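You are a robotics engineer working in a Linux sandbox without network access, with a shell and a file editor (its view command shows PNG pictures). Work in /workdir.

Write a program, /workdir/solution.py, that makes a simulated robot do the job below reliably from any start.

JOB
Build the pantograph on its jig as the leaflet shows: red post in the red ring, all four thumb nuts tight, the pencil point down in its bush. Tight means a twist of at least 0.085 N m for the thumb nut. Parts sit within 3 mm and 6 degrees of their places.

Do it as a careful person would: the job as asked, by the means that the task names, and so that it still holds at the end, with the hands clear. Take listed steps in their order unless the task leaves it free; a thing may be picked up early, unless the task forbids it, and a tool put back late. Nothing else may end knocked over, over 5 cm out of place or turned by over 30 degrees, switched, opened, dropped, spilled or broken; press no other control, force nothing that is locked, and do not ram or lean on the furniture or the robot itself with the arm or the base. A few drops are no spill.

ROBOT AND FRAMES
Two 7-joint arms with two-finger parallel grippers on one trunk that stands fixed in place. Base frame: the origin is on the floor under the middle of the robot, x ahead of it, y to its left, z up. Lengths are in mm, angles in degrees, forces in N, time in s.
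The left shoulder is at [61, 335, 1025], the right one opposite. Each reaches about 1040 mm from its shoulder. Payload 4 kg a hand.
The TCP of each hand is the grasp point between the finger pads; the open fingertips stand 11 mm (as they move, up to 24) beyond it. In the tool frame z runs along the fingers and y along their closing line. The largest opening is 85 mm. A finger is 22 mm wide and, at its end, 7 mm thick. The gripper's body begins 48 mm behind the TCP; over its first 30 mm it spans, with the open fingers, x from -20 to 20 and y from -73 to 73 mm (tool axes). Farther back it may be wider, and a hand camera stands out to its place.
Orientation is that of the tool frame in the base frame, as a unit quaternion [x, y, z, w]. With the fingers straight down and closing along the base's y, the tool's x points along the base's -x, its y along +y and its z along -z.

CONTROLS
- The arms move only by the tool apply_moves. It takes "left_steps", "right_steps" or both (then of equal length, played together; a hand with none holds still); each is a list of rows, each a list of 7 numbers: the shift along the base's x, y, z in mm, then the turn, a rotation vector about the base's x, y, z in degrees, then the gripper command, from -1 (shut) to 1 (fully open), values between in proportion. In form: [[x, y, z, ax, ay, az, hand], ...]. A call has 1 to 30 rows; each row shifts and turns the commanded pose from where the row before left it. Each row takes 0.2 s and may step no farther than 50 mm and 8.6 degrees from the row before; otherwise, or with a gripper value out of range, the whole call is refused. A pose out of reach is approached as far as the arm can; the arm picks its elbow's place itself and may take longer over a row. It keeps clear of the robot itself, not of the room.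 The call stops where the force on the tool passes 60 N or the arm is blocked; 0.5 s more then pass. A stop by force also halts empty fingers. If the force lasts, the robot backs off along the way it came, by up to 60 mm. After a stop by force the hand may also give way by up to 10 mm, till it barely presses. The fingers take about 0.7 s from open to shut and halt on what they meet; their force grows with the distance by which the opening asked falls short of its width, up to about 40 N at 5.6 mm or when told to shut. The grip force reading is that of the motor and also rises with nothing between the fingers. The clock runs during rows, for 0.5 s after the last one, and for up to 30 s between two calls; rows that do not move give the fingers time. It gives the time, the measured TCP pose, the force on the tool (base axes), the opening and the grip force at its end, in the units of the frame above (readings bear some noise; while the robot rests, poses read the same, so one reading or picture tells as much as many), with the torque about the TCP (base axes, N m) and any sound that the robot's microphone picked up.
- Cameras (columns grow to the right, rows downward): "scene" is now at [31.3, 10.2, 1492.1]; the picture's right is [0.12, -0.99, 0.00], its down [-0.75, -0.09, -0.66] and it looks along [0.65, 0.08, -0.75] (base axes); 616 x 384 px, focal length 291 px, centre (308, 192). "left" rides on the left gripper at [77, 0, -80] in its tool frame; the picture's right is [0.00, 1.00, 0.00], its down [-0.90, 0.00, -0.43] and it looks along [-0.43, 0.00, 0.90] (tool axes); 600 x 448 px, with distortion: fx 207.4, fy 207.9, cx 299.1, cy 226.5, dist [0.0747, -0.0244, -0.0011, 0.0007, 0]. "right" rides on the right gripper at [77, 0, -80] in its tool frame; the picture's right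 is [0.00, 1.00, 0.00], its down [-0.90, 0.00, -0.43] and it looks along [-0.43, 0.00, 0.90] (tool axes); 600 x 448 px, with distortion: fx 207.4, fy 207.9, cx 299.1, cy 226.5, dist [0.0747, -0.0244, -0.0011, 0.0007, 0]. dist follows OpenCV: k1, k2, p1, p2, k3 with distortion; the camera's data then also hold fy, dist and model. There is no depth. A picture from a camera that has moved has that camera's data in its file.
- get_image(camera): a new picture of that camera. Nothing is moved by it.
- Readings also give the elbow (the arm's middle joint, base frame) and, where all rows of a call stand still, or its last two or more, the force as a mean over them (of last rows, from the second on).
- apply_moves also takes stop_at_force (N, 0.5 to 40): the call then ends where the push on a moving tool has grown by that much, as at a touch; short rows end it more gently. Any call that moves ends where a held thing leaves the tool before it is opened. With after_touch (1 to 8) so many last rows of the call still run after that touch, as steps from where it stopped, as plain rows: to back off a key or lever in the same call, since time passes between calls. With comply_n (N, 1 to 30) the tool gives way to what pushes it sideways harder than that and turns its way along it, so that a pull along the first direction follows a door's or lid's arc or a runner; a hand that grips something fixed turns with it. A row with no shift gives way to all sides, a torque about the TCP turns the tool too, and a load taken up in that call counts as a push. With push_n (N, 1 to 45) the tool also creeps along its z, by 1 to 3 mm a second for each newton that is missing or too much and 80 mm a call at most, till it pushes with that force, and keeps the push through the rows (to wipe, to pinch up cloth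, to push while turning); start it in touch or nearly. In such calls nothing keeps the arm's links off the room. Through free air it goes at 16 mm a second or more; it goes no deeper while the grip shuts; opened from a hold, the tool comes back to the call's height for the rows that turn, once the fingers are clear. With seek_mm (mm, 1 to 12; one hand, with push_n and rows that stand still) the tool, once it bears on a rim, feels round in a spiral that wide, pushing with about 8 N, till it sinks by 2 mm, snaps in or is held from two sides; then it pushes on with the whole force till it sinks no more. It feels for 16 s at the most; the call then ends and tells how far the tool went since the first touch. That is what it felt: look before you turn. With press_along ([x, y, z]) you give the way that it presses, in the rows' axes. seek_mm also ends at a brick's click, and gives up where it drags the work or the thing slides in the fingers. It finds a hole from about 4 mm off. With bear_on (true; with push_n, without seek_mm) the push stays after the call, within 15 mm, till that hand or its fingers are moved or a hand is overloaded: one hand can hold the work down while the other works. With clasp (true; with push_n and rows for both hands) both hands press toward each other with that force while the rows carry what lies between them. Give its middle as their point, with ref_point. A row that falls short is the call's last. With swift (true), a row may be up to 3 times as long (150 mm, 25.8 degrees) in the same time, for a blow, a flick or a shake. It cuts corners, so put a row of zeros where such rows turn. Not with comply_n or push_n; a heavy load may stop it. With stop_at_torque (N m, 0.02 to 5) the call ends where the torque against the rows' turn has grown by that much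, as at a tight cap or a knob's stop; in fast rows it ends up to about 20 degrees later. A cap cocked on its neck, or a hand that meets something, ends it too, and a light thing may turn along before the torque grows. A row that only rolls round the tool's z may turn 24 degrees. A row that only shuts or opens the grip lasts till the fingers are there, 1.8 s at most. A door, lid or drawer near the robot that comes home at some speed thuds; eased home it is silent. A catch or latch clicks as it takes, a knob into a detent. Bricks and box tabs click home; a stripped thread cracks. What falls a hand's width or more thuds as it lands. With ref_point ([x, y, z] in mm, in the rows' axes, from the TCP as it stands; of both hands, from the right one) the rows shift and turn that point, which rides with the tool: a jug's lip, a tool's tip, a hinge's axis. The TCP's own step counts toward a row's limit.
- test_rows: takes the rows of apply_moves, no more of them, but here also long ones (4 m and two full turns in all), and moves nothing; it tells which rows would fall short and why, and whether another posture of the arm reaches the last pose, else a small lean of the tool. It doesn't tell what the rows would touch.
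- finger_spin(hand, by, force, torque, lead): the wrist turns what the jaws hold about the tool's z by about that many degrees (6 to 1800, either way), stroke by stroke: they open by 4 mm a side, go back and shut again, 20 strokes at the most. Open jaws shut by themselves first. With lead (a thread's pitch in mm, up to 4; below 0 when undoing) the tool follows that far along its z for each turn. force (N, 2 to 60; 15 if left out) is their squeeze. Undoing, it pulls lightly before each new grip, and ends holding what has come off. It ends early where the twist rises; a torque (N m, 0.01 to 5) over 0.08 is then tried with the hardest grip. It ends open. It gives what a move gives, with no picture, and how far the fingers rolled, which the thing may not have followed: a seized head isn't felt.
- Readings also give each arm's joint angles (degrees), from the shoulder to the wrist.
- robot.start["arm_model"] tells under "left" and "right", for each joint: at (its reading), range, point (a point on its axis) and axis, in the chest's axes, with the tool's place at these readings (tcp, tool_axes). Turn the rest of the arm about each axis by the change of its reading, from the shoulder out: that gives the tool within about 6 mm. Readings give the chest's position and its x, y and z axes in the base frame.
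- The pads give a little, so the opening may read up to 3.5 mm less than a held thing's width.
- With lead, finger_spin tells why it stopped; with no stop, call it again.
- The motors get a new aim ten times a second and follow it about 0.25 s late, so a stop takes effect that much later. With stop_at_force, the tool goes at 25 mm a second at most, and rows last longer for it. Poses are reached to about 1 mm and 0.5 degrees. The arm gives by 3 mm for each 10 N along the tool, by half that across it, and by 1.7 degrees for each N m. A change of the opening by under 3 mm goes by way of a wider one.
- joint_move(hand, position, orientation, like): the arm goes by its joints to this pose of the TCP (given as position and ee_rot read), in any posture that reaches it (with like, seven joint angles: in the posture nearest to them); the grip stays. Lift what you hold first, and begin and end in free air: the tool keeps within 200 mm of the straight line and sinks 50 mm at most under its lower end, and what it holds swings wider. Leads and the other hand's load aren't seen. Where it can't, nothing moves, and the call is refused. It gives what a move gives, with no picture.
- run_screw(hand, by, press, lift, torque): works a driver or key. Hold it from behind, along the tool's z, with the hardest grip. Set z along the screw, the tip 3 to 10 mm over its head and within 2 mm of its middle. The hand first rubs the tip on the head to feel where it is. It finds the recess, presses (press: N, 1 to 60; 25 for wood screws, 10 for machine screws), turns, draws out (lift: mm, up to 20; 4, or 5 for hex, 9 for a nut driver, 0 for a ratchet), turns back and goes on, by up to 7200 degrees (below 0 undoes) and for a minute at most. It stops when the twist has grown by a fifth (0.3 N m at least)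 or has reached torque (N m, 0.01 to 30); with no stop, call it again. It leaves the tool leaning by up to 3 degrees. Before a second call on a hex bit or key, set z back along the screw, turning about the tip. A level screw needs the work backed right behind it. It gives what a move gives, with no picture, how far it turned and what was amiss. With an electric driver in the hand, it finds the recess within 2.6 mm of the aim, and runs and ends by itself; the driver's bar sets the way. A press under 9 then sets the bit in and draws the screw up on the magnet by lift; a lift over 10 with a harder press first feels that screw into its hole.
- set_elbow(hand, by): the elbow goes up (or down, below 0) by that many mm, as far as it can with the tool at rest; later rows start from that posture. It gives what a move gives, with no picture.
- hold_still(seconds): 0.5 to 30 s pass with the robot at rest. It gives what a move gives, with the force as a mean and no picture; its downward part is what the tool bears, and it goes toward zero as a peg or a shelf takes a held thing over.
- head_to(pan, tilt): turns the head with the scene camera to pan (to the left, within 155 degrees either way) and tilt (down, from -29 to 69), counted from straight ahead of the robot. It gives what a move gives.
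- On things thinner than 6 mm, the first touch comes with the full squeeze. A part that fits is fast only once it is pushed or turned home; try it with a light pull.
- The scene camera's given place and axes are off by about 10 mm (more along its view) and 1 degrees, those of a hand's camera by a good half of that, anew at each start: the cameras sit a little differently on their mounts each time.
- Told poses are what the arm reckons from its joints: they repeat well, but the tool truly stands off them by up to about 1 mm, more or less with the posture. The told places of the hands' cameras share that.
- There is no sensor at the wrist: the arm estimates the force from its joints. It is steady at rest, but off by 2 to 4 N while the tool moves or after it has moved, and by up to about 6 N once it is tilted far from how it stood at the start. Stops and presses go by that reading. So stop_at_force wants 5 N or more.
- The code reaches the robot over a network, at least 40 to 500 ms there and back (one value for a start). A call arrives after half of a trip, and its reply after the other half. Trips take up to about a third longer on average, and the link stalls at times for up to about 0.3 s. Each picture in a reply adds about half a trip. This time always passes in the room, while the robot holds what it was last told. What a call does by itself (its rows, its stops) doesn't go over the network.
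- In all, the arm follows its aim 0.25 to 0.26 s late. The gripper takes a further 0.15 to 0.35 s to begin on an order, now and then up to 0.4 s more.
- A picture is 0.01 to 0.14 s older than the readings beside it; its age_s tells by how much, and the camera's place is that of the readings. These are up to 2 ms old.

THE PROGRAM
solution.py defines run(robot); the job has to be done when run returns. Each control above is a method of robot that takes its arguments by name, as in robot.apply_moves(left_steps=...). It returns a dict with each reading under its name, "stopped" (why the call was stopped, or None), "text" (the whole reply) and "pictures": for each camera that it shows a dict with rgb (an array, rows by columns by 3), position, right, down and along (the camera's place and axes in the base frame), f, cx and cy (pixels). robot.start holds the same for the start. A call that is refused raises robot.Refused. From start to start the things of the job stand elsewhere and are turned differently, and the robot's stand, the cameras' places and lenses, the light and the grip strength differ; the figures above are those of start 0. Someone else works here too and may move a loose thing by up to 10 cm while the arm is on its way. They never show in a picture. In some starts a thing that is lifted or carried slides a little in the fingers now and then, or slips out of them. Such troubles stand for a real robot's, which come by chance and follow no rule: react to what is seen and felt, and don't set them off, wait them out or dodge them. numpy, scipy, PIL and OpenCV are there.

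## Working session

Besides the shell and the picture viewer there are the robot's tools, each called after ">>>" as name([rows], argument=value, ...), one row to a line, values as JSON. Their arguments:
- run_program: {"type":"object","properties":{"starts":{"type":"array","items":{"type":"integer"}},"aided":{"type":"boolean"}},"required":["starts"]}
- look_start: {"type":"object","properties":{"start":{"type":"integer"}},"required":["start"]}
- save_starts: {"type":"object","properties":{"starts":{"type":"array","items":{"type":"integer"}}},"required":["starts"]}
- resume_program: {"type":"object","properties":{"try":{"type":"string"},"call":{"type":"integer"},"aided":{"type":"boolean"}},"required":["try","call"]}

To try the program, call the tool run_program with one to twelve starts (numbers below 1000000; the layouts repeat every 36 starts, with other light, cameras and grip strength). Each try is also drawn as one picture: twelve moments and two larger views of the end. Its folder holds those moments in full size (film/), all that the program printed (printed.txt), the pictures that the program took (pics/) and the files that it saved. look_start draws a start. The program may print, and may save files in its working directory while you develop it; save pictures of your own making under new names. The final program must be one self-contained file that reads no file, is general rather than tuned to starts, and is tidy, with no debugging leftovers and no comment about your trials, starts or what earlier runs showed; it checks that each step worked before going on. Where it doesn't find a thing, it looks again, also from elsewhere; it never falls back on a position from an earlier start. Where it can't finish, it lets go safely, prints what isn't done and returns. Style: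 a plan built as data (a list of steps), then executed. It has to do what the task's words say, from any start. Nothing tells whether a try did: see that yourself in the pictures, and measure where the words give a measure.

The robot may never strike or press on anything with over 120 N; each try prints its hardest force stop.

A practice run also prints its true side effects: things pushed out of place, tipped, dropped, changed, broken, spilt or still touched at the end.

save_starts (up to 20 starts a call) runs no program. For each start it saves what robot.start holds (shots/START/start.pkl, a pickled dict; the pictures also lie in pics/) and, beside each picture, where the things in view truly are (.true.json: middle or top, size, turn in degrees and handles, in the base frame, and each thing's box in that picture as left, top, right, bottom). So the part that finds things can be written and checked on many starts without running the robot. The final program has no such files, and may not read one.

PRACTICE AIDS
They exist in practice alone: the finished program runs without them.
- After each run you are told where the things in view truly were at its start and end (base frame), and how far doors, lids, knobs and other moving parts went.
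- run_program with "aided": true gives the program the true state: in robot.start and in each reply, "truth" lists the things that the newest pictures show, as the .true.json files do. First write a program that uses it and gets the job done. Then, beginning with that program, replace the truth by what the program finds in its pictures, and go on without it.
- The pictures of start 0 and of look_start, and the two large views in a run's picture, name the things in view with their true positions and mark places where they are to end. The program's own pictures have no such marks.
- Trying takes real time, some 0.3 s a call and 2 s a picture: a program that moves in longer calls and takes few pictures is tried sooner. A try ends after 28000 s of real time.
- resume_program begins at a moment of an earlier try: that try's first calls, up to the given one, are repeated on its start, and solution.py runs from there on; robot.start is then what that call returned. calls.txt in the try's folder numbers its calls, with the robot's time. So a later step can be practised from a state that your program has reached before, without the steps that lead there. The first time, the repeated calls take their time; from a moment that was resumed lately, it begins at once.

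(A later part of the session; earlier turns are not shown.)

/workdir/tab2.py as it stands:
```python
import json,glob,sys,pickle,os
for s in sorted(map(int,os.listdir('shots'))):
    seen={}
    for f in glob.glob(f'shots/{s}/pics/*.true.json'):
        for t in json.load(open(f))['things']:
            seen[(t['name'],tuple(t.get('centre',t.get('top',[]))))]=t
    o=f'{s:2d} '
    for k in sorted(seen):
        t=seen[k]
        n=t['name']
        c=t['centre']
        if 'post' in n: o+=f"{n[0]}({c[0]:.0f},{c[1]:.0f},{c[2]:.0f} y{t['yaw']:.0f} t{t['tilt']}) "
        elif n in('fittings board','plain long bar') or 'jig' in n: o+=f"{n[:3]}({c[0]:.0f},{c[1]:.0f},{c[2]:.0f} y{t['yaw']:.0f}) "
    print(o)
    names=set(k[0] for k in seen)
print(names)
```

```bash
cd /workdir && cat src/c_shape.py
```

```text
# ---------------------------------------------------------------- shapes

class Solid:
    """A convex body between a lower and an upper outline: its face planes and points along its edges."""

    def __init__(self, low, high, spacing=3):
        next_low, next_high = np.roll(low, -1, axis=0), np.roll(high, -1, axis=0)
        sides = unit(np.cross(next_low + next_high - low - high, high - low))
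        up = np.tile(Z, (len(low), 1))
        self.normals = np.vstack([sides, -Z, Z])
        self.offsets = np.r_[(sides * low).sum(1), -low[0, 2], high[0, 2]]
        starts = np.vstack([low, high, low])
        spans = np.vstack([next_low, next_high, high]) - starts
        counts = np.ceil(np.linalg.norm(spans, axis=1) / spacing).astype(int)
        edge = np.repeat(np.arange(len(starts)), counts)
        shares = np.concatenate([(np.arange(count) + 0.5) / count for count in counts])
        self.corners = np.vstack([low, high])
        self.points, self.tangents = starts[edge] + shares[:, None] * spans[edge], unit(spans)[edge]
        self.faces = np.stack([np.vstack([sides] * 3), np.vstack([-up, up, np.roll(sides, 1, axis=0)])], 1)[edge]

    def crossed(self, eye, rays, within=np.inf):
        """Which rays from an eye pass through the body, within so many times their length."""
        speed = rays @ self.normals.T
        reach = (self.offsets - self.normals @ eye) / np.where(speed == 0, 1e-9, speed)
        return np.where(speed < 0, reach, 0).max(1) < np.where(speed >= 0, reach, within).min(1)


def level(outline, z):
    return np.c_[outline, np.full(len(outline), float(z))]


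def rectangle(x, y):
    return np.array([[x[0], y[0]], [x[1], y[0]], [x[1], y[1]], [x[0], y[1]]], float)


def circle(count):
    angles = np.arange(count) * 2 * np.pi / count
    return np.c_[np.cos(angles), np.sin(angles)]


def box(x, y, z, spacing=3):
    return Solid(level(rectangle(x, y), z[0]), level(rectangle(x, y), z[1]), spacing)


def cone(radii, z, at=(0, 0), sides=16, spacing=3):
    return Solid(*(level(circle(sides) * radius + at, height) for radius, height in zip(radii, z)), spacing)


def slab(length):
    """A bar with rounded corners."""
    arcs = circle(16)[np.arange(4)[:, None] * 4 + np.arange(5) - 16] * 7
    middles = np.array([[1, 1], [-1, 1], [-1, -1], [1, -1]]) * [length / 2 - 7, 3]
    outline = (arcs + middles[:, None]).reshape(-1, 2)
    return Solid(level(outline, 0), level(outline, BAR_THICKNESS), 5)


class Shape:
    """A body made of solids; `tone` names the picture channel in which it is bright."""

    def __init__(self, *solids, tone=None):
        self.solids, self.tone = solids, tone
        self.points, self.tangents, self.faces, self.corners = (
            np.concatenate([getattr(solid, name) for solid in solids])
            for name in ("points", "tangents", "faces", "corners"))
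        self.cloud = np.vstack([self.points, self.corners])
        self.middle = (self.corners.min(0) + self.corners.max(0)) / 2
        self.radius = np.linalg.norm(self.corners - self.middle, axis=1).max()

    def distance(self, points):
        """About how far each point is outside the body."""
        return np.min([(points @ solid.normals.T - solid.offsets).max(-1) for solid in self.solids], axis=0)

    def crossed(self, eye, points, within=np.inf):
        return np.any([solid.crossed(eye, points - eye, within) for solid in self.solids], axis=0)

    @cached_property
    def probes(self):
        """Points scattered inside the body, and points scattered closely round it."""
        points = qmc.Halton(3, scramble=False).random(6000) * (np.ptp(self.corners, axis=0) + 16)
        points += self.corners.min(0) - 8
        distance = self.distance(points)
        return points[distance < -1.2][:60], points[(distance > 3.5) & (distance < 8)][:300]

    @cached_property
    def heart(self):
        """The middle of the body's bulk."""
        return np.median(self.probes[0], axis=0)

    def contours(self, eye):
        """The outline seen from an eye: tone, points, tangents and outward directions."""
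        facing = np.einsum("nfk,nk->nf", self.faces, eye - self.points) > 0
        rim = facing[:, 0] != facing[:, 1]
        points, tangents = self.points[rim], self.tangents[rim]
        outward = unit(np.cross(tangents, points - eye))
        outward *= np.sign((outward * self.faces[rim].sum(1)).sum(1))[:, None]
        free = ~self.crossed(eye, points + outward)
        return [(self.tone, points[free], tangents[free], outward[free])]


class Bar(Shape):
    """A bar shows by the rim of its lit face; its sides are in shade."""

    def __init__(self, length, *bush):
        super().__init__(slab(length), *bush, tone="wood")
        self.length = length

    def contours(self, eye):
        board = self.solids[0]
        rim = board.faces[:, 1, 2] * eye[2] > 0
        for bush in self.solids[1:]:
            rim &= ~bush.crossed(eye, board.points - eye)
        return [(self.tone, board.points[rim], board.tangents[rim], board.faces[rim, 0])]


class Thing:
    """A shape at a pose, and how well pictures agreed with that."""

    def __init__(self, shape, pose=np.eye(4), score=1.0):
        self.shape, self.pose, self.score = shape, pose, score

    @property
    def heart(self):
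        return carry(self.pose, self.shape.heart)

    @property
    def middle(self):
        return carry(self.pose, self.shape.middle)

    def distance(self, points):
        return self.shape.distance(carry(inverse(self.pose), points))

    def hides(self, eye, points):
        """Which points it screens from an eye."""
        rays = unit(points - eye)
        hidden = np.linalg.norm(np.cross(rays, self.middle - eye), axis=1) < self.shape.radius
        if hidden.any():
            back = inverse(self.pose)
            hidden[hidden] = self.shape.crossed(carry(back, eye), carry(back, (points - 3 * rays)[hidden]), 1)
        return hidden


class JigMarks:
    """What shows on the jig's top: its rim, the pockets and the red ring."""

    middle = np.array([85.0, 0, 0])

    def __init__(self):
        ring = level(circle(20), 0)
        self.lines = [("light", *self.square_rims([box(*JIG_TOP, (-1, 0), 18)])),
                      ("dark", *self.square_rims([box((x - POCKET, x + POCKET), (y - POCKET, y + POCKET), (-1, 0), 5)
                                                  for x, y in JOINTS.values()])),
                      ("red", np.vstack([ring * 14.45, ring * 11.45]), np.vstack([np.cross(Z, ring)] * 2),
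                       np.vstack([ring, -ring]))]

    @staticmethod
    def square_rims(solids):
        shape = Shape(*solids)
        top = shape.points[:, 2] == 0
        return shape.points[top], shape.tangents[top], shape.faces[top, 0]

    def contours(self, eye):
        return self.lines


@lru_cache(maxsize=None)
def hand_shape(gap):
    """The gripper at an opening, in the tool frame: fingers first, then body, camera and wrist."""
    tip, solids = tip_reach(gap), []
    for side in (1, -1):
        def across(inner, outer):
            return sorted((side * inner, side * outer))
        half = gap / 2
        solids += [box((-11, 11), across(half, half + 7.5), (tip - 38, tip)),
                   box((-8, 8), across(half + 7, half + 13), (tip - 38, tip - 4), 5),
                   Solid(level(rectangle((-20, 20), across(10, 66 + gap / 10)), -70),
                         level(rectangle((-16, 16), across(half + 2, half + 31)), tip - 38), 10)]
    return Shape(*solids, box((-20, 20), (-30, 30), (-70, -47), 15), box((-20, 20), (-72, 72), (-98, -70), 15),
                 cone((46, 38), (-330, -88), sides=10, spacing=40), box((-58, -36), (-20, 20), (-126, -80), 15),
                 Solid(level(rectangle((65, 104), (-24, 24)), -120), level(rectangle((70, 96), (-24, 24)), -78), 15),
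                 box((0, 94), (-46, 46), (-190, -135), 25))


# ---------------------------------------------------------------- the kit and its bench

TABLE = -18.0
JIG_TOP = (-24, 193.6), (-130, 130)
JOINTS = {"ring": (0, 0), "left": (84.8, 53), "right": (84.8, -53), "far": (169.6, 0)}
PIVOT, BUSH = (0, 106), (0, -106)
POCKET = 7.42
BAR_THICKNESS = 6.0

JIG_MARKS = JigMarks()
POST_BODY = box((-7, 7), (-7, 7), (5, 23)), cone((3.5, 3.5), (23, 35)), cone((2.75, 2.75), (35, 45.5))
BLACK_POST = Shape(*POST_BODY, cone((3, 5), (0, 5)), tone="post")
RED_POST = Shape(*POST_BODY, cone((0.5, 4), (0, 5)), tone="post")
SHORT_BAR, LONG_BAR = Bar(120), Bar(220)
BUSH_BAR = Bar(220, cone((7, 7), (6, 20), at=(100, 0)))
NUT = Shape(cone((10.5, 10.5), (2, 10.5), sides=24), cone((10.5, 7), (10.5, 12), sides=24), cone((7, 7), (0, 2)),
            tone="yellow")
PENCIL = Shape(cone((3.9, 3.9), (14, 85), sides=12), cone((0.5, 3.9), (0, 14), sides=12), tone="yellow")
BOARD = Shape(box((-120, 120), (-45, 45), (0, 20), 8), tone="brown")
REST = Shape(*(box((x - 5, x + 5), (-88, 88), (0, 14), 6) for x in (-40, 40)),
             *(box((-35, 35), (y - 5, y + 5), (0, 8), 6) for y in (-83, 83)), tone="brown")

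JIG = Thing(Shape(box(*JIG_TOP, (TABLE, 0), 6)))
JIG_FITTINGS = [Thing(Shape(cone((11, 11), (0, 3)), cone((8, 8), (3, 10)), cone((3.5, 3.5), (10, 23.5))),
                      frame([*PIVOT, 0])),
                Thing(Shape(cone((7, 7), (0, 16))), frame([29, -87, 0]))]
TABLE_TOP = np.array([[-67, -365], [79, -509], [621, 33], [79, 574], [-67, 432]])
DESK = Thing(Shape(Solid(level(TABLE_TOP, TABLE - 30), level(TABLE_TOP, TABLE), 1e3)))
LEAFLET = Thing(Shape(Solid(level(rectangle((220, 420), (-177, 247)), TABLE),
                            level(rectangle((400, 420), (-177, 247)), 250), 10)))
WALLS = [Thing(Shape(box((0, 100), (-2e3, 2e3), (-700, 2e3), 1e4)), frame([621, 33, 0], turn(Z * yaw)))
         for yaw in (45, -45)]
```

```bash
cd /workdir && cat src/d_view.py src/e_calib.py
```

```text
# ---------------------------------------------------------------- pictures

CAMERA = frame([77, 0, -80], turn(-Y * 25.5) @ turn(Z * 90))
LIGHT, DARK, UNGREEN = (0.4, 0.5, 0.1), (-0.3, -0.5, -0.2), (0.5, -1.2, 0.5)
TONES = {"light": [LIGHT], "dark": [DARK], "red": [(1, -1, 0)], "wood": [(1, -0.2, -0.7), (0.6, 0, 0)],
         "yellow": [(0.4, 0.7, -1.1), (0.25, 0.25, 0), (-0.25, -0.25, 0)], "brown": [(1.2, -1.3, 0)],
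         "post": [DARK, UNGREEN, (0.2, 0.2, 0.2)]}
COLOURS = ["post", "red", "yellow", "wood", "brown"]
BLOOM = 0.3  # pixels by which blur may swell or shrink an outline

Fit = namedtuple("Fit", "pose score count camera_error")


class View:
    """A picture of a hand camera."""

    def __init__(self, arm, picture):
        self.arm, self.picture, self.gap = arm, picture, arm.width
        self.rgb = np.ascontiguousarray(picture["rgb"])
        axes = Rotation.from_matrix(np.transpose([picture[name] for name in ("right", "down", "along")]))
        self.told = frame(picture["position"], axes.as_matrix())

    @property
    def pose(self):
        return inverse(self.arm.origin) @ self.told @ self.arm.camera_error

    def project(self, points, camera=None):
        """Pixels of points; those that the lens cannot show land far outside."""
        camera, lens = self.pose if camera is None else camera, self.picture
        x, y, depth = np.moveaxis((points - camera[:3, 3]) @ camera[:3, :3], -1, 0)
        x, y = x / np.maximum(depth, 1), y / np.maximum(depth, 1)
        k1, k2, p1, p2, k3 = lens["dist"]
        r2 = x * x + y * y
        scale = 1 + r2 * (k1 + r2 * (k2 + r2 * k3))
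        pixels = np.stack([lens["cx"] - 0.5 + lens["f"] * (x * scale + 2 * p1 * x * y + p2 * (r2 + 2 * x * x)),
                           lens["cy"] - 0.5 + lens["fy"] * (y * scale + 2 * p2 * x * y + p1 * (r2 + 2 * y * y))], -1)
        return np.where(((depth < 1) | (r2 > 3.2))[..., None], -1e3, pixels)

    @cached_property
    def unhidden(self):
        """Where the picture is not covered by the hand itself."""
        mask = np.zeros(self.rgb.shape[:2], np.uint8)
        mask[4:-4, 4:-4] = 1
        for solid in hand_shape(round(self.gap)).solids[:8]:
            pixels = self.project(np.vstack([solid.corners, solid.points]), CAMERA @ self.arm.camera_error)
            if (pixels[:, 0] > -999).any():
                cv2.fillConvexPoly(mask, cv2.convexHull(pixels[pixels[:, 0] > -999].round().astype(np.int32)), 0)
        return cv2.erode(mask, np.ones((5, 5), np.uint8))

    def shows(self, pixels):
        return sample(self.unhidden, pixels, cv2.INTER_NEAREST) > 0

    @cached_property
    def backdrop(self):
        """Where the picture would show the bare table, and where the jig's bare top, with nothing lying about."""
        lens, (height, width) = self.picture, self.rgb.shape[:2]
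        pixels = np.stack(np.meshgrid(np.arange(1.0, width, 2), np.arange(1.0, height, 2)), -1).reshape(-1, 1, 2)
        matrix = np.array([[lens["f"], 0, lens["cx"]], [0, lens["fy"], lens["cy"]], [0, 0, 1]])
        rays = level(cv2.undistortPoints(pixels, matrix, np.array(lens["dist"]))[:, 0], 1) @ self.pose[:3, :3].T
        eye, rays[:, 2] = self.pose[:3, 3], np.minimum(rays[:, 2], -0.01)
        on_table, on_jig = (eye + rays * ((z - eye[2]) / rays[:, 2:]) for z in (TABLE, 0))
        table = (DESK.distance(on_table - 5 * Z) < 0) & ~JIG.hides(eye, on_table) & ~LEAFLET.hides(eye, on_table)
        jig = JIG.distance(on_jig - 5 * Z) < 0
        for joint in JOINTS.values():
            jig &= np.linalg.norm(on_jig[:, :2] - joint, axis=1) > 15
        for fitting in JIG_FITTINGS:
            jig &= ~fitting.hides(eye, on_jig - 4 * Z)
        return [cv2.resize(cv2.erode(mask.reshape(height // 2, -1).astype(np.uint8), None), (width, height))
                for mask in (table, jig)]

    @cached_property
    def colours(self):
        """How much each pixel looks like each of COLOURS, from 0 to 1."""
        def shades(rgb):
            red, green, blue = np.moveaxis(np.log(rgb / self.arm.white + 10), -1, 0)
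            return red - green, green - blue, green

        table, jig = self.backdrop
        redder, yellower, light = shades(cv2.GaussianBlur(self.rgb.astype(np.float32), (0, 0), 0.8))
        grey = ramp(abs(redder), 0.11, 0.06) * ramp(abs(yellower), 0.16, 0.08) * table
        dark = ramp(shades(cv2.medianBlur(self.rgb, 51))[2] - light, 0.2, 0.45) * ramp(redder, 0.14, 0.07)
        red = ramp(redder - yellower / 2, 0.25, 0.4)
        yellow = ramp(yellower, 0.36, 0.5)
        wood = ramp(yellower - redder, 0.02, 0.08) * ramp(redder, -0.09, -0.05) * ramp(yellower, 0.05, 0.12)
        post = np.max([grey, dark, red], axis=0) * np.maximum(table | jig, 0.3)
        return np.dstack([post, red, yellow, wood * (1 - yellow), ramp(redder, 0.02, 0.08)]).astype(np.float32)

    def colours_at(self, points):
        """Colours where points show, and the weight that this view has for them."""
        pixels = self.project(points)
        weight = self.shows(pixels) * ramp(np.linalg.norm(points - self.pose[:3, 3], axis=-1), 480, 250)
        return sample(self.colours, pixels), weight

    def edges(self, tone, pixels, normals, reach):
        """How far along each normal one of the tones falls most steeply, and by how much it falls there."""
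        steps = np.arange(-reach - 2, reach + 2.1, 0.25)
        line = pixels[:, None] + normals[:, None] * steps[:, None]
        beside = normals[:, None, ::-1] * [1, -1]
        profile = sum(sample(self.rgb, line + beside * k) / 3 for k in (-1, 0, 1)) / self.arm.white
        fall, steps = ((profile[:, :-8] - profile[:, 8:]) @ np.transpose(TONES[tone])).max(-1), steps[4:-4]
        best = np.argmax(fall * (1 - 0.4 * (steps / (reach + 1)) ** 2), axis=1)
        peak = fall[np.arange(len(fall)), best]
        weights = np.maximum(fall - peak[:, None] / 2, 0) * (abs(steps - steps[best, None]) < 1.3)
        return (weights * steps).sum(1) / (weights.sum(1) + 1e-9), peak

    def from_above(self, low, high, z, pixel=1.0):
        """The picture laid flat on a level plane, which of it is valid, and each pixel's place."""
        places = np.stack(np.meshgrid(*(np.arange(a, b, pixel) for a, b in zip(low, high)), [z], indexing="ij"), -1)
        pixels = self.project(places[:, :, 0])
        return sample(self.rgb, pixels) / self.arm.white, self.shows(pixels), places[:, :, 0]


def ramp(value, none, full):
    return np.clip((value - none) / (full - none), 0, 1)


def sample(image, pixels, method=cv2.INTER_LINEAR):
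    """The image's values at a list or a grid of pixels."""
    found = cv2.remap(image, pixels.reshape(-1, *pixels.shape[-2:]).astype(np.float32), None, method)
    return found.reshape(pixels.shape[:-1] + image.shape[2:])


def nudge(vector):
    return frame(vector[:3], turn(vector[3:]))


def fit(model, pose, views, slack, reaches=(6, 4, 3, 2, 1.5), screens=(), axes=np.eye(3), camera_slack=1e-4):
    """Move a model till its contours lie on the pictures' edges.

    `slack` is how far it may be from `pose`, along and about `axes`; `camera_slack` is the same for the camera on
    its mount. The score is the share of the contour in view that lies on an edge.
    """
    stiffness = np.r_[slack, np.broadcast_to(camera_slack, 6), BLOOM] ** -2.0
    hinge = frame(carry(pose, model.middle), axes)
    cameras, change = [view.pose for view in views], np.zeros(13)
    for reach in reaches:
        moved = hinge @ nudge(change[:6]) @ inverse(hinge) @ pose
        rows = np.vstack([np.zeros((0, 16))] + [
            matches for view, camera in zip(views, cameras)
            for matches in match(model, moved, view, camera @ nudge(change[6:12]), reach, screens, axes)])
        slopes, misses, trust = rows[:, :13], rows[:, 13] - change[12], ramp(rows[:, 14], 6, 18) * rows[:, 15]
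        spread, step = np.hypot(0.7, np.linalg.norm(slopes[:, :3], axis=1) / 2), np.zeros(13)
        for share in (0.6, 0.45, 0.35):
            scale = spread * reach * share
            weighted = slopes.T * trust / (scale ** 2 + (misses - slopes @ step) ** 2) / 4
            step = np.linalg.solve(weighted @ slopes + np.diag(stiffness), weighted @ misses - stiffness * change)
        change += step
    count = rows[:, 15].sum()
    score = (trust * np.exp(-((misses - slopes @ step) / spread) ** 2)).sum() / max(count, 0.6 * len(rows), 25)
    return Fit(hinge @ nudge(change[:6]) @ inverse(hinge) @ pose, score, count, nudge(change[6:12]))


def match(model, pose, view, camera, reach, screens, axes):
    """For each contour point in view: how it answers to the unknowns of `fit`, its miss, its edge's strength,
    and whether it is clear of the screens."""
    eye, middle = camera[:3, 3], carry(pose, model.middle)
    for tone, points, tangents, outward in model.contours(carry(inverse(pose), eye)):
        if not len(points):
            continue
        points, tangents, outward = carry(pose, points), tangents @ pose[:3, :3].T, outward @ pose[:3, :3].T
        pixels = view.project(points + np.vstack([0 * X, X, Y, Z])[:, None] / 10, camera)
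        seen = view.shows(pixels[0]) & (pixels[..., 0].min(0) > 0)
        if seen.any():
            clear = ~np.any([screen.hides(eye, points[seen]) for screen in screens] + [~seen[seen]], axis=0)
            points, motion = points[seen], (pixels[1:] - pixels[0])[:, seen] * 10
            normals = unit(np.einsum("knp,nk->np", motion, tangents[seen])[:, ::-1] * [1, -1])
            normals *= np.sign(np.einsum("knp,nk,np->n", motion, outward[seen], normals))[:, None]
            pull = np.einsum("knp,np->nk", motion, normals)
            yield np.column_stack([
                pull @ axes, np.radians(np.cross(points - middle, pull)) @ axes,
                -pull @ camera[:3, :3], -np.radians(np.cross(points - eye, pull)) @ camera[:3, :3],
                np.ones(len(pull)), *view.edges(tone, pixels[0, seen], normals, reach), clear])


def blobs(mask, places, areas):
    """Middle, heading and length of the patches of a mask whose area in square mm is in a range."""
    labels, found = ndimage.label(mask)[0], []
    pixel_area = (places[1, 1] - places[0, 0])[:2].prod()
    for number, window in enumerate(ndimage.find_objects(labels), 1):
        points = places[window][labels[window] == number]
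        if areas[0] <= len(points) * pixel_area <= areas[1]:
            spread, directions = np.linalg.eigh(np.cov(points[:, :2].T))
            found.append((points.mean(0), heading(directions[:, 1]), np.sqrt(12 * spread[1])))
    return found


# ---------------------------------------------------------------- finding the jig

SIGHT_LINE = turn(-Y * 15) @ Z
JIG_HEIGHT = 753.0
JIG_LOOKOUTS = [(640, 50), (560, 200), (560, -120), (720, 50)]
CALIBRATION_VIEWS = [(15, 180, 280), (15, 100, 200), (30, 60, 230), (40, 180, 200), (15, 260, 200), (8, 300, 240)]


def viewpoint(arm, target, distance, lean=15, roll=180):
    """A pose from which the camera sees a point clear of the fingers, leaning more where the reach needs it."""
    toward = heading(target - arm.shoulder)
    rotations = np.array([pointing(toward, lean + extra, roll) for extra in range(0, 41, 4)])
    poses = frame(target - rotations @ (CAMERA[:3, 3] + distance * SIGHT_LINE), rotations)
    return poses[np.argmin(arm.strain(poses) + np.linspace(0, 0.5, len(poses)))]


def park(arm):
    arm.move(inverse(arm.origin) @ frame([400, 400 * arm.side, 1000], pointing(0, 0, 180 + 60 * arm.side)))


def find_jig(arm):
    """Look down from one place after another till a red patch proves to be the jig's ring."""
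    for x, y in JIG_LOOKOUTS:
        arm.move(viewpoint(arm, np.array([x, y, JIG_HEIGHT]), 340), rest=1)
        view = arm.look()
        best = jig_in(view, x, y)
        if best and best.score > 0.55:
            return best.pose
    raise Trouble("the jig is not to be seen")


def jig_in(view, x, y):
    colours, valid, places = view.from_above((x - 250, y - 350), (x + 200, y + 350), JIG_HEIGHT, 1.5)
    redness = np.log((colours[..., 0] + 15) / (colours[..., 1] + 15))
    redness = ndimage.gaussian_filter(redness, 0.7) - ndimage.median_filter(redness, 21)
    fits = [fit(JIG_MARKS, frame(middle, turn(Z * yaw)), [view], (10, 10, 10, 1, 1, 6), (10, 7, 5, 3, 2, 2))
            for middle, _, _ in blobs(ndimage.binary_fill_holes(valid & (redness > 0.12)), places, (250, 1500))
            for yaw in range(-16, 17, 8)]
    best = max(fits, key=lambda found: found.score * (found.count > 80), default=None)
    return best and best._replace(pose=upright(best.pose))


def upright(pose):
    return frame(pose[:3, 3], turn(Z * heading(pose[:3, 0])))


def calibrate(arm):
    """Find the camera's error and the jig's frame from several views, and the jig's height by a touch."""
    views = []
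    for lean, roll, distance in CALIBRATION_VIEWS:
        arm.move(viewpoint(arm, JIG_MARKS.middle, distance, lean, roll), gap=WIDEST, rest=2)
        views.append(arm.look())
    adjust(arm, views, 8, (16, 12, 9, 6, 4, 3, 2, 2))
    spot = np.array([15, 45 * arm.side, tip_reach(0)])
    arm.move(*(frame(spot + Z * height, pointing(0, 0, 180)) for height in (70, 7)), gap=0, rest=1)
    if not arm.feel(-Z * 17, step=1.5):
        raise Trouble("the jig's top was not felt")
    arm.move_origin(frame(Z * (arm.pose[2, 3] - tip_reach(0))))
    arm.move(shifted(arm.aim, Z * 100), gap=WIDEST)
    if adjust(arm, views, 0.05, (4, 3, 2, 1.5, 1.5)) < 0.6:
        raise Trouble(f"the {arm.name} camera's pictures of the jig do not agree")
    balance(arm, views)
    return views


def balance(arm, views):
    """Take the jig's top for white."""
    flats = [view.from_above(*np.transpose(JIG_TOP), 0, 4) for view in views]
    colours = np.concatenate([colours[valid] for colours, valid, _ in flats])
    colours = colours[(colours.min(1) > 40) & (colours.max(1) < 240)]
    if len(colours) > 100:
        arm.white = arm.white * np.median(colours / colours.mean(1, keepdims=True), axis=0)


def adjust(arm, views, height_slack, reaches):
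    found = fit(JIG_MARKS, np.eye(4), views, (10, 10, height_slack, 1e-3, 1e-3, 3), reaches,
                camera_slack=(6, 6, 12, 1, 1, 1))
    arm.move_origin(upright(found.pose))
    arm.camera_error = arm.camera_error @ found.camera_error
    return found.score
```

```bash
cd /workdir && cat src/f_find.py dev/harness.py dev/off.py dev/t10.py dev/exp4.py
```

```text
# ---------------------------------------------------------------- finding the parts

Search = namedtuple("Search", "shape colour stances most tries")
FLAT, FREE = (6, 6, 3, 0.02, 0.02, 10), (4, 4, 4, 8, 8, 8)
FLOORS = (TABLE, 0, 18)


def stances(tilts, period, step, supports, roll=0):
    """Ways in which a thing may rest: its orientation and the height of what bears it."""
    return [(turn(Z * yaw) @ turn(-X * tilt) @ turn(Z * roll), support)
            for tilt in tilts for yaw in range(0, period, step) for support in supports]


SEARCHES = [
    Search(BOARD, "brown", stances([0], 180, 4, [TABLE]), 1, 3),
    Search(LONG_BAR, "wood", stances([0], 180, 3, (TABLE, -4, 12)), 2, 4),
    Search(SHORT_BAR, "wood", stances([0], 180, 5, (TABLE, -4, 12)), 2, 4),
    Search(REST, "brown", stances([0], 180, 4, [TABLE]), 1, 3),
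    Search(NUT, "yellow", stances([0, 180], 1, 1, FLOORS) + stances([90], 360, 30, FLOORS), 4, 6),
    Search(PENCIL, "yellow", stances([0], 1, 1, (TABLE + 5, 0)) + stances([90], 360, 6, FLOORS), 1, 4),
    Search(BLACK_POST, "post", stances([0], 90, 30, FLOORS) + stances([90], 360, 20, FLOORS)
           + stances([52], 360, 20, [TABLE]) + stances([80], 360, 20, [TABLE], roll=45), 4, 60),
]


def mean_colours(views, points):
    """What the views together show at points, and their summed weight."""
    total, weights = 0, 1e-6
    for view in views:
        colours, weight = view.colours_at(points)
        total, weights = total + colours * weight[..., None], weights + weight
    return total / weights[..., None], weights


class Votes:
    """The colours that several views show at the points of a grid, layer by layer."""

    PITCH, RISE = 2.5, 4

    def __init__(self, views, low, high):
        self.views, self.low, self.layers = views, np.array(low, float), {}
        self.grid = np.stack(np.meshgrid(*(np.arange(a, b, self.PITCH) for a, b in zip(low, high)), indexing="ij"), -1)

    def layer(self, z):
        number = round(z / self.RISE)
        if number not in self.layers:
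            points = np.dstack([self.grid, np.full(self.grid.shape[:2], number * self.RISE)])
            self.layers[number] = mean_colours(self.views, points)[0].astype(np.float32)
        return self.layers[number]

    def mean_over(self, cells, offsets, channel):
        """The mean of a colour over a pattern of points, for the pattern set at each cell."""
        steps = np.round(offsets[:, :2] / self.PITCH).astype(int)
        total = 0
        for (dx, dy), z in zip(steps, offsets[:, 2]):
            rows, columns = (cells[:, 0] + dx).clip(0, len(self.grid) - 1), cells[:, 1] + dy
            total = total + self.layer(z)[rows, columns.clip(0, self.grid.shape[1] - 1), channel]
        return total / len(offsets)

    def guesses(self, search):
        """Poses at which the thing's colour fills its shape and ends at its outline, the likeliest first."""
        channel, shape, found = COLOURS.index(search.colour), search.shape, []
        inside, around = shape.probes
        anchor = inside[np.argmin(np.linalg.norm(inside - inside.mean(0), axis=1))]
        for rotation, support in search.stances:
            heights = shape.corners @ rotation[2]
            pose = frame(Z * (support - heights.min()) - rotation @ anchor * [1, 1, 0], rotation)
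            cells = np.argwhere(self.layer(carry(pose, anchor)[2])[..., channel] > 0.3)
            filled = self.mean_over(cells, carry(pose, inside), channel)
            cells, filled = cells[filled > 0.3], filled[filled > 0.3]
            if len(cells):
                beside = ~shape.crossed(shape.middle + 1e4 * rotation[2], around)
                beside &= (around @ rotation[2] > heights.min()) & (around @ rotation[2] < heights.max() + 3)
                scores = filled - self.mean_over(cells, carry(pose, around[beside][:60]), channel)
                while scores.max() > 0.2:
                    best = np.argmax(scores)
                    found.append((scores[best], shifted(pose, [*self.grid[tuple(cells[best])], 0])))
                    scores[np.linalg.norm(cells - cells[best], axis=1) < max(5, shape.radius / 8)] = 0
        return [Thing(shape, pose) for _, pose in sorted(found, key=lambda guess: -guess[0])]


def nearest_views(views, point, count):
    usable = [view for view in views if view.shows(view.project(point[None]))[0]]
    return sorted(usable, key=lambda view: np.linalg.norm(view.pose[:3, 3] - point))[:count]


def overlap(thing, other):
    """Whether two things would share much of their room."""
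    near = np.linalg.norm(thing.middle - other.middle) < thing.shape.radius + other.shape.radius
    return near and any((b.distance(carry(a.pose, a.shape.probes[0])) < 0).mean() > 0.15 for a, b in ((thing, other), (other, thing)))


def on_table(point):
    return DESK.distance(level([point[:2]], TABLE - 15))[0] < 5 and LEAFLET.distance(point[None])[0] > 0


def settle(shape, pose, views, screens, reaches=(5, 4, 3, 2, 1.5)):
    """Fit a thing without tilting it, unless a tilt agrees clearly better with the pictures."""
    flat = fit(shape, pose, views, FLAT, reaches, screens)
    if flat.score < 0.2:
        return flat
    free = fit(shape, flat.pose, views, FREE, (4, 3, 2, 2, 1.5), screens)
    return free._replace(score=free.score - 0.06) if free.score > flat.score + 0.06 else flat


def find(search, votes, known):
    """The things of one kind that the views show, other than the known ones."""
    groups, things = [], []
    for guess in votes.guesses(search):
        group = next((group for group in groups if np.linalg.norm(group[0].heart - guess.heart) < 13), None)
        if (group is None or len(group) < search.tries) and on_table(guess.heart) \
                and not any(overlap(guess, other) for other in known):
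            groups.append([guess]) if group is None else group.append(guess)
    for group in groups[:2 + 3 * search.most]:
        views = nearest_views(votes.views, group[0].heart, 5)
        screens = [other for other in known if other.distance(group[0].heart[None])[0] < search.shape.radius + 40]
        rough = [fit(search.shape, guess.pose, views[:3], FLAT, (5, 3), screens) for guess in group]
        best = max((settle(search.shape, found.pose, views, screens)
                    for found in sorted(rough, key=lambda found: -found.score)[:4]), key=lambda found: found.score)
        things.append(Thing(search.shape, best.pose, best.score))
    accepted = []
    for thing in sorted(things, key=lambda thing: -thing.score):
        if thing.score > 0.25 and not any(overlap(thing, other) for other in known + accepted):
            accepted.append(identify(thing, votes.views))
    return accepted[:search.most + 2]


def identify(thing, views):
    """Tell the red post from the black ones, and the bar with the bush from the plain one."""
    def share(colour, points):
        return mean_colours(views, carry(thing.pose, points))[0][:, COLOURS.index(colour)].mean()

    if thing.shape is BLACK_POST and share("red", level(circle(6) * 3, 14)) > 0.3:
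        thing.shape = RED_POST
    if thing.shape is LONG_BAR:
        ends = [share("yellow", level(circle(8) * 5.5 + [100 * end, 0], 15)) for end in (1, -1)]
        if max(ends) > 0.3:
            thing.shape, thing.pose = BUSH_BAR, thing.pose @ frame(rotation=turn(Z * 180 * np.argmax(ends)))
    return thing



# ======== dev harness
import pickle, time, traceback
np.set_printoptions(precision=2,suppress=True,linewidth=200)
T0=time.time()
_LOG=open('log.txt','w')
def log(*a):
    _LOG.write(' '.join(map(str,a))+'\n'); _LOG.flush()
class Spy:
    def __init__(s,r):
        s._r=r; s.start=r.start; s.Refused=r.Refused; s.n=0; s.extra=None; s.rec=[]; s.truth=r.start.get('truth'); s.last=r.start
    def __getattr__(s,k):
        f=getattr(s._r,k)
        def g(**kw):
            s.n+=1
            try: L=f(**kw)
            except s.Refused as e:
                log(f'  #{s.n} {k} REFUSED',e); raise
            if L.get('truth'): s.truth=L['truth']
            s.rec.append((k,kw,{a:({c:{x:y for x,y in p.items() if x!='rgb'} for c,p in b.items()} if a=='pictures' else b) for a,b in L.items()}))
            if 'left_position' in L:
                s.last=L
                h=kw.get('hand') or ('left' if 'left_steps' in kw else 'right' if 'right_steps' in kw else getattr(s,'h','left')); s.h=h
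                R=Rotation.from_quat(L[h+'_ee_rot']).as_matrix(); sw,tw=swing_twist(R)
                extra=[l[:150].replace('the commanded pose','').replace('the force on the tool changed by as much as was asked','FORCE').replace('now lies on the row\'s line, as far along as the tool got','') for l in L['text'].split('\n') if not l.startswith(('time_s','left_','right_','chest','head','left j','right j'))]
                log(f'  #{s.n} {k[:5]} {h[0]} t{L["time_s"]} T{time.time()-T0:.0f}',L[h+'_position'],'sw %.1f %.1f tw %.1f'%(sw[0],sw[1],tw),'F',L[h+'_contact_force'],'Tz %.2f'%np.dot(L[h+'_torque'],R[:,2]),'w',L[h+'_gripper_width'],L[h+'_gripper_force'],'j7',L[h+'_joint angles'][6],*extra)
            elif k=='get_image':
                c=kw['camera']; p=L['pictures'][c]
                cv2.imwrite(f'p{s.n:04d}_{c}.png',p['rgb'][...,::-1]); log(f'  #{s.n} pic {c}')
            else: log(f'  #{s.n} {k}',L['text'][:200])
            return L
        return g
    def dump(s): pickle.dump(dict(start=s.start,rec=s.rec,extra=s.extra),open('rec.pkl','wb'))
def show_truth(spy,cam,word,near=None):
    for t in spy.get_image(camera=cam)['truth']:
        if word in t['name'] and (near is None or np.hypot(*(np.array(t['centre'][:2])-near[:2]))<25): log('   T',t['name'],t['centre'],t['yaw'],t['tilt'],t['foot_top_z'])
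_run=run
def run(robot):
    global SPY
    SPY=Spy(robot)
    try: _run(SPY)
    except Exception:
        log(traceback.format_exc()); print('CRASH',traceback.format_exc()[-600:])
    finally: SPY.dump()
"""offline helpers: exec the src files"""
import glob, pickle, sys, os, time
exec(''.join(open(f).read() for f in sorted(glob.glob('/workdir/src/*.py'))))
np.set_printoptions(precision=2,suppress=True,linewidth=180)
def load(f): return pickle.load(open(f,'rb'))
def save(n,im): cv2.imwrite(n,np.clip(im,0,255).astype('uint8')[...,::-1])
def grid(ims,n):
    ims=list(ims)
    while len(ims)%n: ims.append(ims[0]*0)
    return np.vstack([np.hstack(ims[i:i+n]) for i in range(0,len(ims),n)])
class FakeRobot:
    class Refused(Exception): pass
    def __init__(s,start): s.start=start
def arms_of(start):
    link=Link(FakeRobot(start)); return {h:Arm(link,h) for h in ('left','right')}
def vec(p): return np.r_[p[:3,3],turn_of(p[:3,:3])]
def overlay(view,items,centre=None,half=60,zoom=4):
    im=view.picture['rgb']
    c=np.array([300,224]) if centre is None else view.project(np.array(centre,float)).round().astype(int)
    hx,hy=(300,224) if centre is None else (half,half)
    M=np.array([[zoom,0,-zoom*(c[0]-hx)],[0,zoom,-zoom*(c[1]-hy)]],float)
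    im=cv2.warpAffine(im,M,(2*hx*zoom,2*hy*zoom),flags=cv2.INTER_CUBIC)
    for model,pose in items:
        for tone,pts,_,_ in model.contours(carry(inverse(pose),view.pose[:3,3])):
            if not len(pts): continue
            px=view.project(carry(pose,pts)); ok=view.shows(px)
            for p,o in zip(px@M[:,:2].T+M[:,2],ok): cv2.circle(im,tuple(p.round().astype(int)),1 if zoom>2 else 0,(0,255,255) if o else (255,0,255),-1)
    return im
def load_run(d):
    """arms, list of (call number, View, truth)"""
    r=load(f'{d}/rec.pkl'); A=arms_of(r['start']); out=[]
    for h,(o,c,*w) in (r.get('extra') or {}).items():
        A[h].move_origin(o); A[h].camera_error=c
        if w: A[h].white=w[0]
    for n,(k,kw,L) in enumerate(r['rec'],1):
        if 'left_position' in L: A['left'].link.reading=L
        elif k=='get_image':
            h=kw['camera']; p=dict(L['pictures'][h]); p['rgb']=cv2.imread(f'{d}/p{n:04d}_{h}.png')[...,::-1].copy()
            v=View(A[h],p); v.n=n; v.truth=L.get('truth'); v.tool=A[h].pose; out.append(v)
    return A,out
def true_pose(t,origin):
    n=t['name']; c=np.array(t['centre'],float); y=t['yaw']; tilt=t['tilt']
    if 'post' in n: S=RED_POST if 'red' in n else BLACK_POST; R=turn(Z*y)@turn(-X*tilt)
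    elif 'bar rest' in n: S=REST; R=turn(Z*(y+90))
    elif 'bar' in n: S=BUSH_BAR if 'bush' in n else LONG_BAR if 'long' in n else SHORT_BAR; R=turn(Z*y)
    elif 'nut' in n: S=NUT; R=turn(Z*y)@turn(-X*tilt)
    elif 'pencil' in n: S=PENCIL; R=turn(Z*y)@turn(-X*tilt*(tilt>10))
    elif 'board' in n: S=BOARD; R=turn(Z*(y+90)); c[2]=745
    else: return None,None
    return S,inverse(origin)@frame(c-R@S.middle,R)
def survey_run(s):
    A,V=load_run(f'runs/014_start{s}'); V=V[1:]
    for h in A: balance(A[h],[v for v in V if v.arm is A[h]][:6])
    T={(t['name'],tuple(t['centre'])):t for v in V for t in v.truth}
    return A,V,list(T.values())
STARTS=(3,6,9,15,19,20,24,28)
NAMES={v:k for k,v in list(globals().items()) if isinstance(v,Shape)}
def compare(th,T,origin):
    best=None
    for t in T:
        S,P=true_pose(t,origin)
        if S is None: continue
        d=th.middle-carry(P,S.middle)
        if best is None or np.linalg.norm(d)<np.linalg.norm(best[0]): best=(d,S,P,t)
    d,S,P,t=best
    ax=angle_between(th.pose[:3,2],P[:3,2]); per=90 if S in(BLACK_POST,RED_POST) else 360 if S is BUSH_BAR else 180
    yaw=wrap(heading((P[:3,:3].T@th.pose[:3,:3])[:,0]),per) if S not in(NUT,PENCIL) else 0
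    return d,ax,yaw,S,t
exec(open('/workdir/dev/off.py').read())
for s in (map(int,sys.argv[1:]) if sys.argv[1:] else STARTS):
    A,V,T=survey_run(s); V=[v for v in V]
    t0=time.time(); votes=Votes(V,(-100,-520),(330,580)); known=[JIG,*JIG_FITTINGS]; out=f'start {s}'
    for se in SEARCHES:
        th=find(se,votes,known); line=f'  {time.time()-t0:4.1f}s '
        for k,t in enumerate(th):
            d,ax,yaw,S,tt=compare(t,T,A['left' if t.middle[1]>0 else 'right'].origin)
            if S is t.shape and np.linalg.norm(d)<8:
                line+=f' [{NAMES[t.shape][:5]} {t.score:.2f} '+('' if np.abs(d).max()<2 and ax<4 and abs(yaw)<4 else f'd{d.round(1)} ax{ax:.0f} y{yaw:.0f}')+']'; known.append(t)
            elif t.score>.3: line+=f' <GHOST {NAMES[t.shape]} {t.score:.2f} {t.middle.round()}>'
        out+=line
    print(out.replace('  [','[').replace(' ]',']'))
def run(robot):
    link=Link(robot); L=Arm(link,'left'); R=Arm(link,'right')
    park(R)
    jig=find_jig(L); L.move_origin(jig); R.move_origin(jig)
    for arm,st in ((L,[(-20,100),(90,200),(90,330)]),(R,[(-20,-40),(10,-190),(30,-330),(160,-290),(150,-190)])):
        calibrate(arm); log('CAL',arm.name,arm.origin[:3,3],heading(arm.origin[:3,0]),arm.camera_error[:3,3],turn_of(arm.camera_error[:3,:3]))
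        for x,y in st:
            arm.move(viewpoint(arm,np.array([x,y,TABLE]),250),rest=2); arm.look()
        if arm is L:
            park(L); R.move_origin(inverse(R.origin)@L.origin)
    SPY.extra={a.name:(a.origin,a.camera_error) for a in (L,R)}
    print('real',time.time()-T0)
```

```bash
cd /workdir && cat dev/exp3.py dev/lg.sh dev/t11.py dev/t6.py dev/tab2.py; ls; ls runs; python3 dev/tab2.py | head -80
```

```text
RING=np.array([600,71.3,753]); A=RING+[169.6,0,0]; LP=RING+[84.8,53,0]; RP=RING+[84.8,-53,0]
def tcp(point,R,x=0,gap=21): return frame(np.array(point,float)-R@[x,0,tip_reach(gap)],R)
def raw(L,poses,gap):
    rows=[]
    for p in poses:
        row=np.round([*(p[:3,3]-L.aim[:3,3]),*turn_of(p[:3,:3]@L.aim[:3,:3].T)],1)
        L.aim=frame(L.aim[:3,3]+row[:3],turn(row[3:])@L.aim[:3,:3]); rows.append([*row.tolist(),round(2*gap/85-1,3)])
    L.gap=gap
    return rows
def run(robot):
    link=Link(robot); L=Arm(link,'left'); R=Arm(link,'right'); L.gap=28
    q=pointing(30,20)@turn(Z*180); g=tcp(A+Z*(28.3+4),q,x=-6)
    L.move(g)
    def tz(): return float(L.read('torque')[2])
    for i in range(20):
        fw=[shifted(spun(g,A,-Z*8.4*k),-Z*.023*k) for k in range(1,13)]
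        rows=raw(L,[g],19)+raw(L,fw,19)+raw(L,fw[-1:],28)
        g=shifted(g,-Z*.28)
        rows+=raw(L,[spun(g,A,-Z*8.4*k) for k in range(11,-1,-1)],28)
        L.play(rows)
    show_truth(robot,'left','nut',A)
    for gap,opt in ((17.5,{}),(0,dict(stop_at_torque=.15)),(0,dict(stop_at_torque=.25)),(0,{}),(0,{})):
        L.move(g,gap=28); L.grip(gap); link.call('hold_still',seconds=1); z=tz()
        L.play(raw(L,[spun(g,A,-Z*4*k) for k in range(1,11)],gap),**opt)
        a=tz(); link.call('hold_still',seconds=1); b=tz()
        if opt: L.aim=L.pose
        L.grip(28); c=tz(); link.call('hold_still',seconds=1); d=tz()
        log('   torque',gap,opt,z,a,b,c,d); show_truth(robot,'left','nut',A)
    L.move(g); L.move(shifted(g,Z*60)); 
    g=tcp([685,-133,759],pointing(180,0)); L.move(frame([600,300,900],pointing(180)))
    g=tcp([685,-133,759],pointing(-180,0))
    R.move(shifted(g,Z*80),gap=34); R.move(shifted(g,Z*15)); R.move(g,rest=3,step=5); R.grip(0); R.move(shifted(g,Z*70))
    g=tcp(RP+Z*(29+3),pointing(-180,0)); R.move(shifted(g,Z*40)); R.move(shifted(g,Z*3),step=10,rest=3); R.move(shifted(g,-Z*1),step=1,rest=2)
    show_truth(robot,'right','nut',RP); R.grip(28)
    g=tcp(RP+Z*(29+3),pointing(-40,0)); R.move(g)
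    for i in range(8):
        fw=[shifted(spun(g,RP,-Z*23*k),-Z*0*k) for k in range(1,13)]
        rows=raw(R,[g],19)+raw(R,fw,19)+raw(R,fw[-1:],28)
        g=shifted(g,-Z*.77)
        rows+=raw(R,[spun(g,RP,-Z*23*k) for k in range(11,-1,-1)],28)
        R.play(rows); show_truth(robot,'right','nut',RP)
    link.call('finger_spin',hand='right',by=360,lead=1,torque=.13); R.aim=R.pose; R.gap=R.width; show_truth(robot,'right','nut',RP)
    R.move(shifted(R.aim,Z*70))
    q=pointing(0,12)@turn(Z*180); P=np.array([784,-157.5,825]); g=tcp(P-Z*16,q,gap=8,x=-2)
    R.move(shifted(g,Z*50),gap=24); robot.get_image(camera='right'); R.move(g,step=10,rest=2); R.grip(0); robot.get_image(camera='right'); R.move(shifted(g,Z*75)); show_truth(robot,'right','pencil')
    g=tcp(RING+[0,-106,36+85-16],q,gap=8,x=-2)
    R.move(shifted(g,Z*20)); R.move(shifted(g,Z*4),rest=3); show_truth(robot,'right','pencil'); R.feel(-Z*38,step=2); show_truth(robot,'right','pencil'); R.grip(24); R.move(shifted(R.aim,Z*50)); show_truth(robot,'right','pencil')
cat $(ls -d runs/* | tail -1)/log.txt | grep -v ' pic '
exec(open('/workdir/dev/off.py').read())
rows=[]
for s in (3,6):
    A,V,T=survey_run(s); votes=Votes(V,(-100,-520),(330,580))
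    L=votes.layer(-8)[::-1,::-1]
    rows.append(cv2.resize(np.dstack([np.maximum(L[...,1],L[...,4]*.4),L[...,0],L[...,3]])*255,None,fx=2,fy=2,interpolation=0))
top=np.hstack(rows); rows=[]
for s in (3,6):
    A,V,T=survey_run(s)
    for t in T:
        if 'post' not in t['name']: continue
        o=A['right' if t['centre'][1]<70 else 'left'].origin
        S,P=true_pose(t,o); th=Thing(S,P); vs=nearest_views(V,th.middle,4)
        f=fit(S,P,vs,ANY_WAY,(4,3,2,1.5),[JIG]); print(s,t['name'],t['tilt'],round(f.score,2),f.count,[round(fit(S,f.pose,[v],(.1,)*6,(1.5,),[JIG]).score,2) for v in vs],Thing(S,f.pose).middle-th.middle,angle_between(P[:3,2],f.pose[:3,2]))
        rows.append(np.hstack([overlay(v,[(S,f.pose)],th.middle,27,4) for v in vs]))
im=grid(rows,2); save('m.png',np.vstack([top[:,:im.shape[1]],im]))
exec(open('/workdir/dev/off.py').read())
A=arms_of(load('shots/0/start.pkl'))
ims=[]
for h in ('left','right'):
    a=A[h]; vs=[View(a,load(f'runs/006_start0/{h}{k:02d}.pkl')) for k in range(15)]
    print((inverse(a.pose)@View(a,a.link.robot.start['pictures'][h]).told-CAMERA)[:3].round(3).ravel())
    t=time.time(); b=jig_in(vs[0],640,50); print(vec(b.pose),b.score,b.count,time.time()-t)
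    a.move_origin(b.pose); t=time.time()
    print(adjust(a,vs,8,(16,12,9,6,4,3,2,2)),vec(a.origin),vec(a.camera_error),time.time()-t)
    a.move_origin(frame(Z*(753-a.origin[2,3])))
    print(adjust(a,vs,.05,(4,3,2,1.5,1.5)),vec(a.origin),vec(a.camera_error))
    x=np.load(f'dev/{h[0]}1.npy'); print(x[:3],x[13:16],np.degrees(x[16:19]))
    v=View(a,a.link.robot.start['pictures'][h]); im=overlay(vs[3],[(JIG_MARKS,np.eye(4))],zoom=1); im[vs[3].unhidden==0,0]=120; ims.append(im)
for k,g in ((8,30),(11,14)):
    r=load('runs/011_start0/rec.pkl')['rec']; p=dict(r[k-1][2]['pictures']['left']); p['rgb']=cv2.imread(f'runs/011_start0/p{k:04d}_left.png')[...,::-1].copy()
    v=View(A['left'],p); v.gap=g; im=p['rgb'].copy(); im[v.unhidden==0,0]=120; ims.append(im)
save('m.png',grid(ims,2))
dev
m.png
m2.png
pics
runs
shots
solution.py
src
start0
tab.py
tab2.py
002_start1
004_start0
005_start0
006_start0
007_start0
008_start0
009_start0
010_start0
011_start0
012_start0
013_start0
014_start15
014_start19
014_start20
014_start24
014_start28
014_start3
014_start6
014_start9cat: dev/tab2.py: No such file or directory
python3.13: can't open file '/workdir/dev/tab2.py': [Errno 2] No such file or directory
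```

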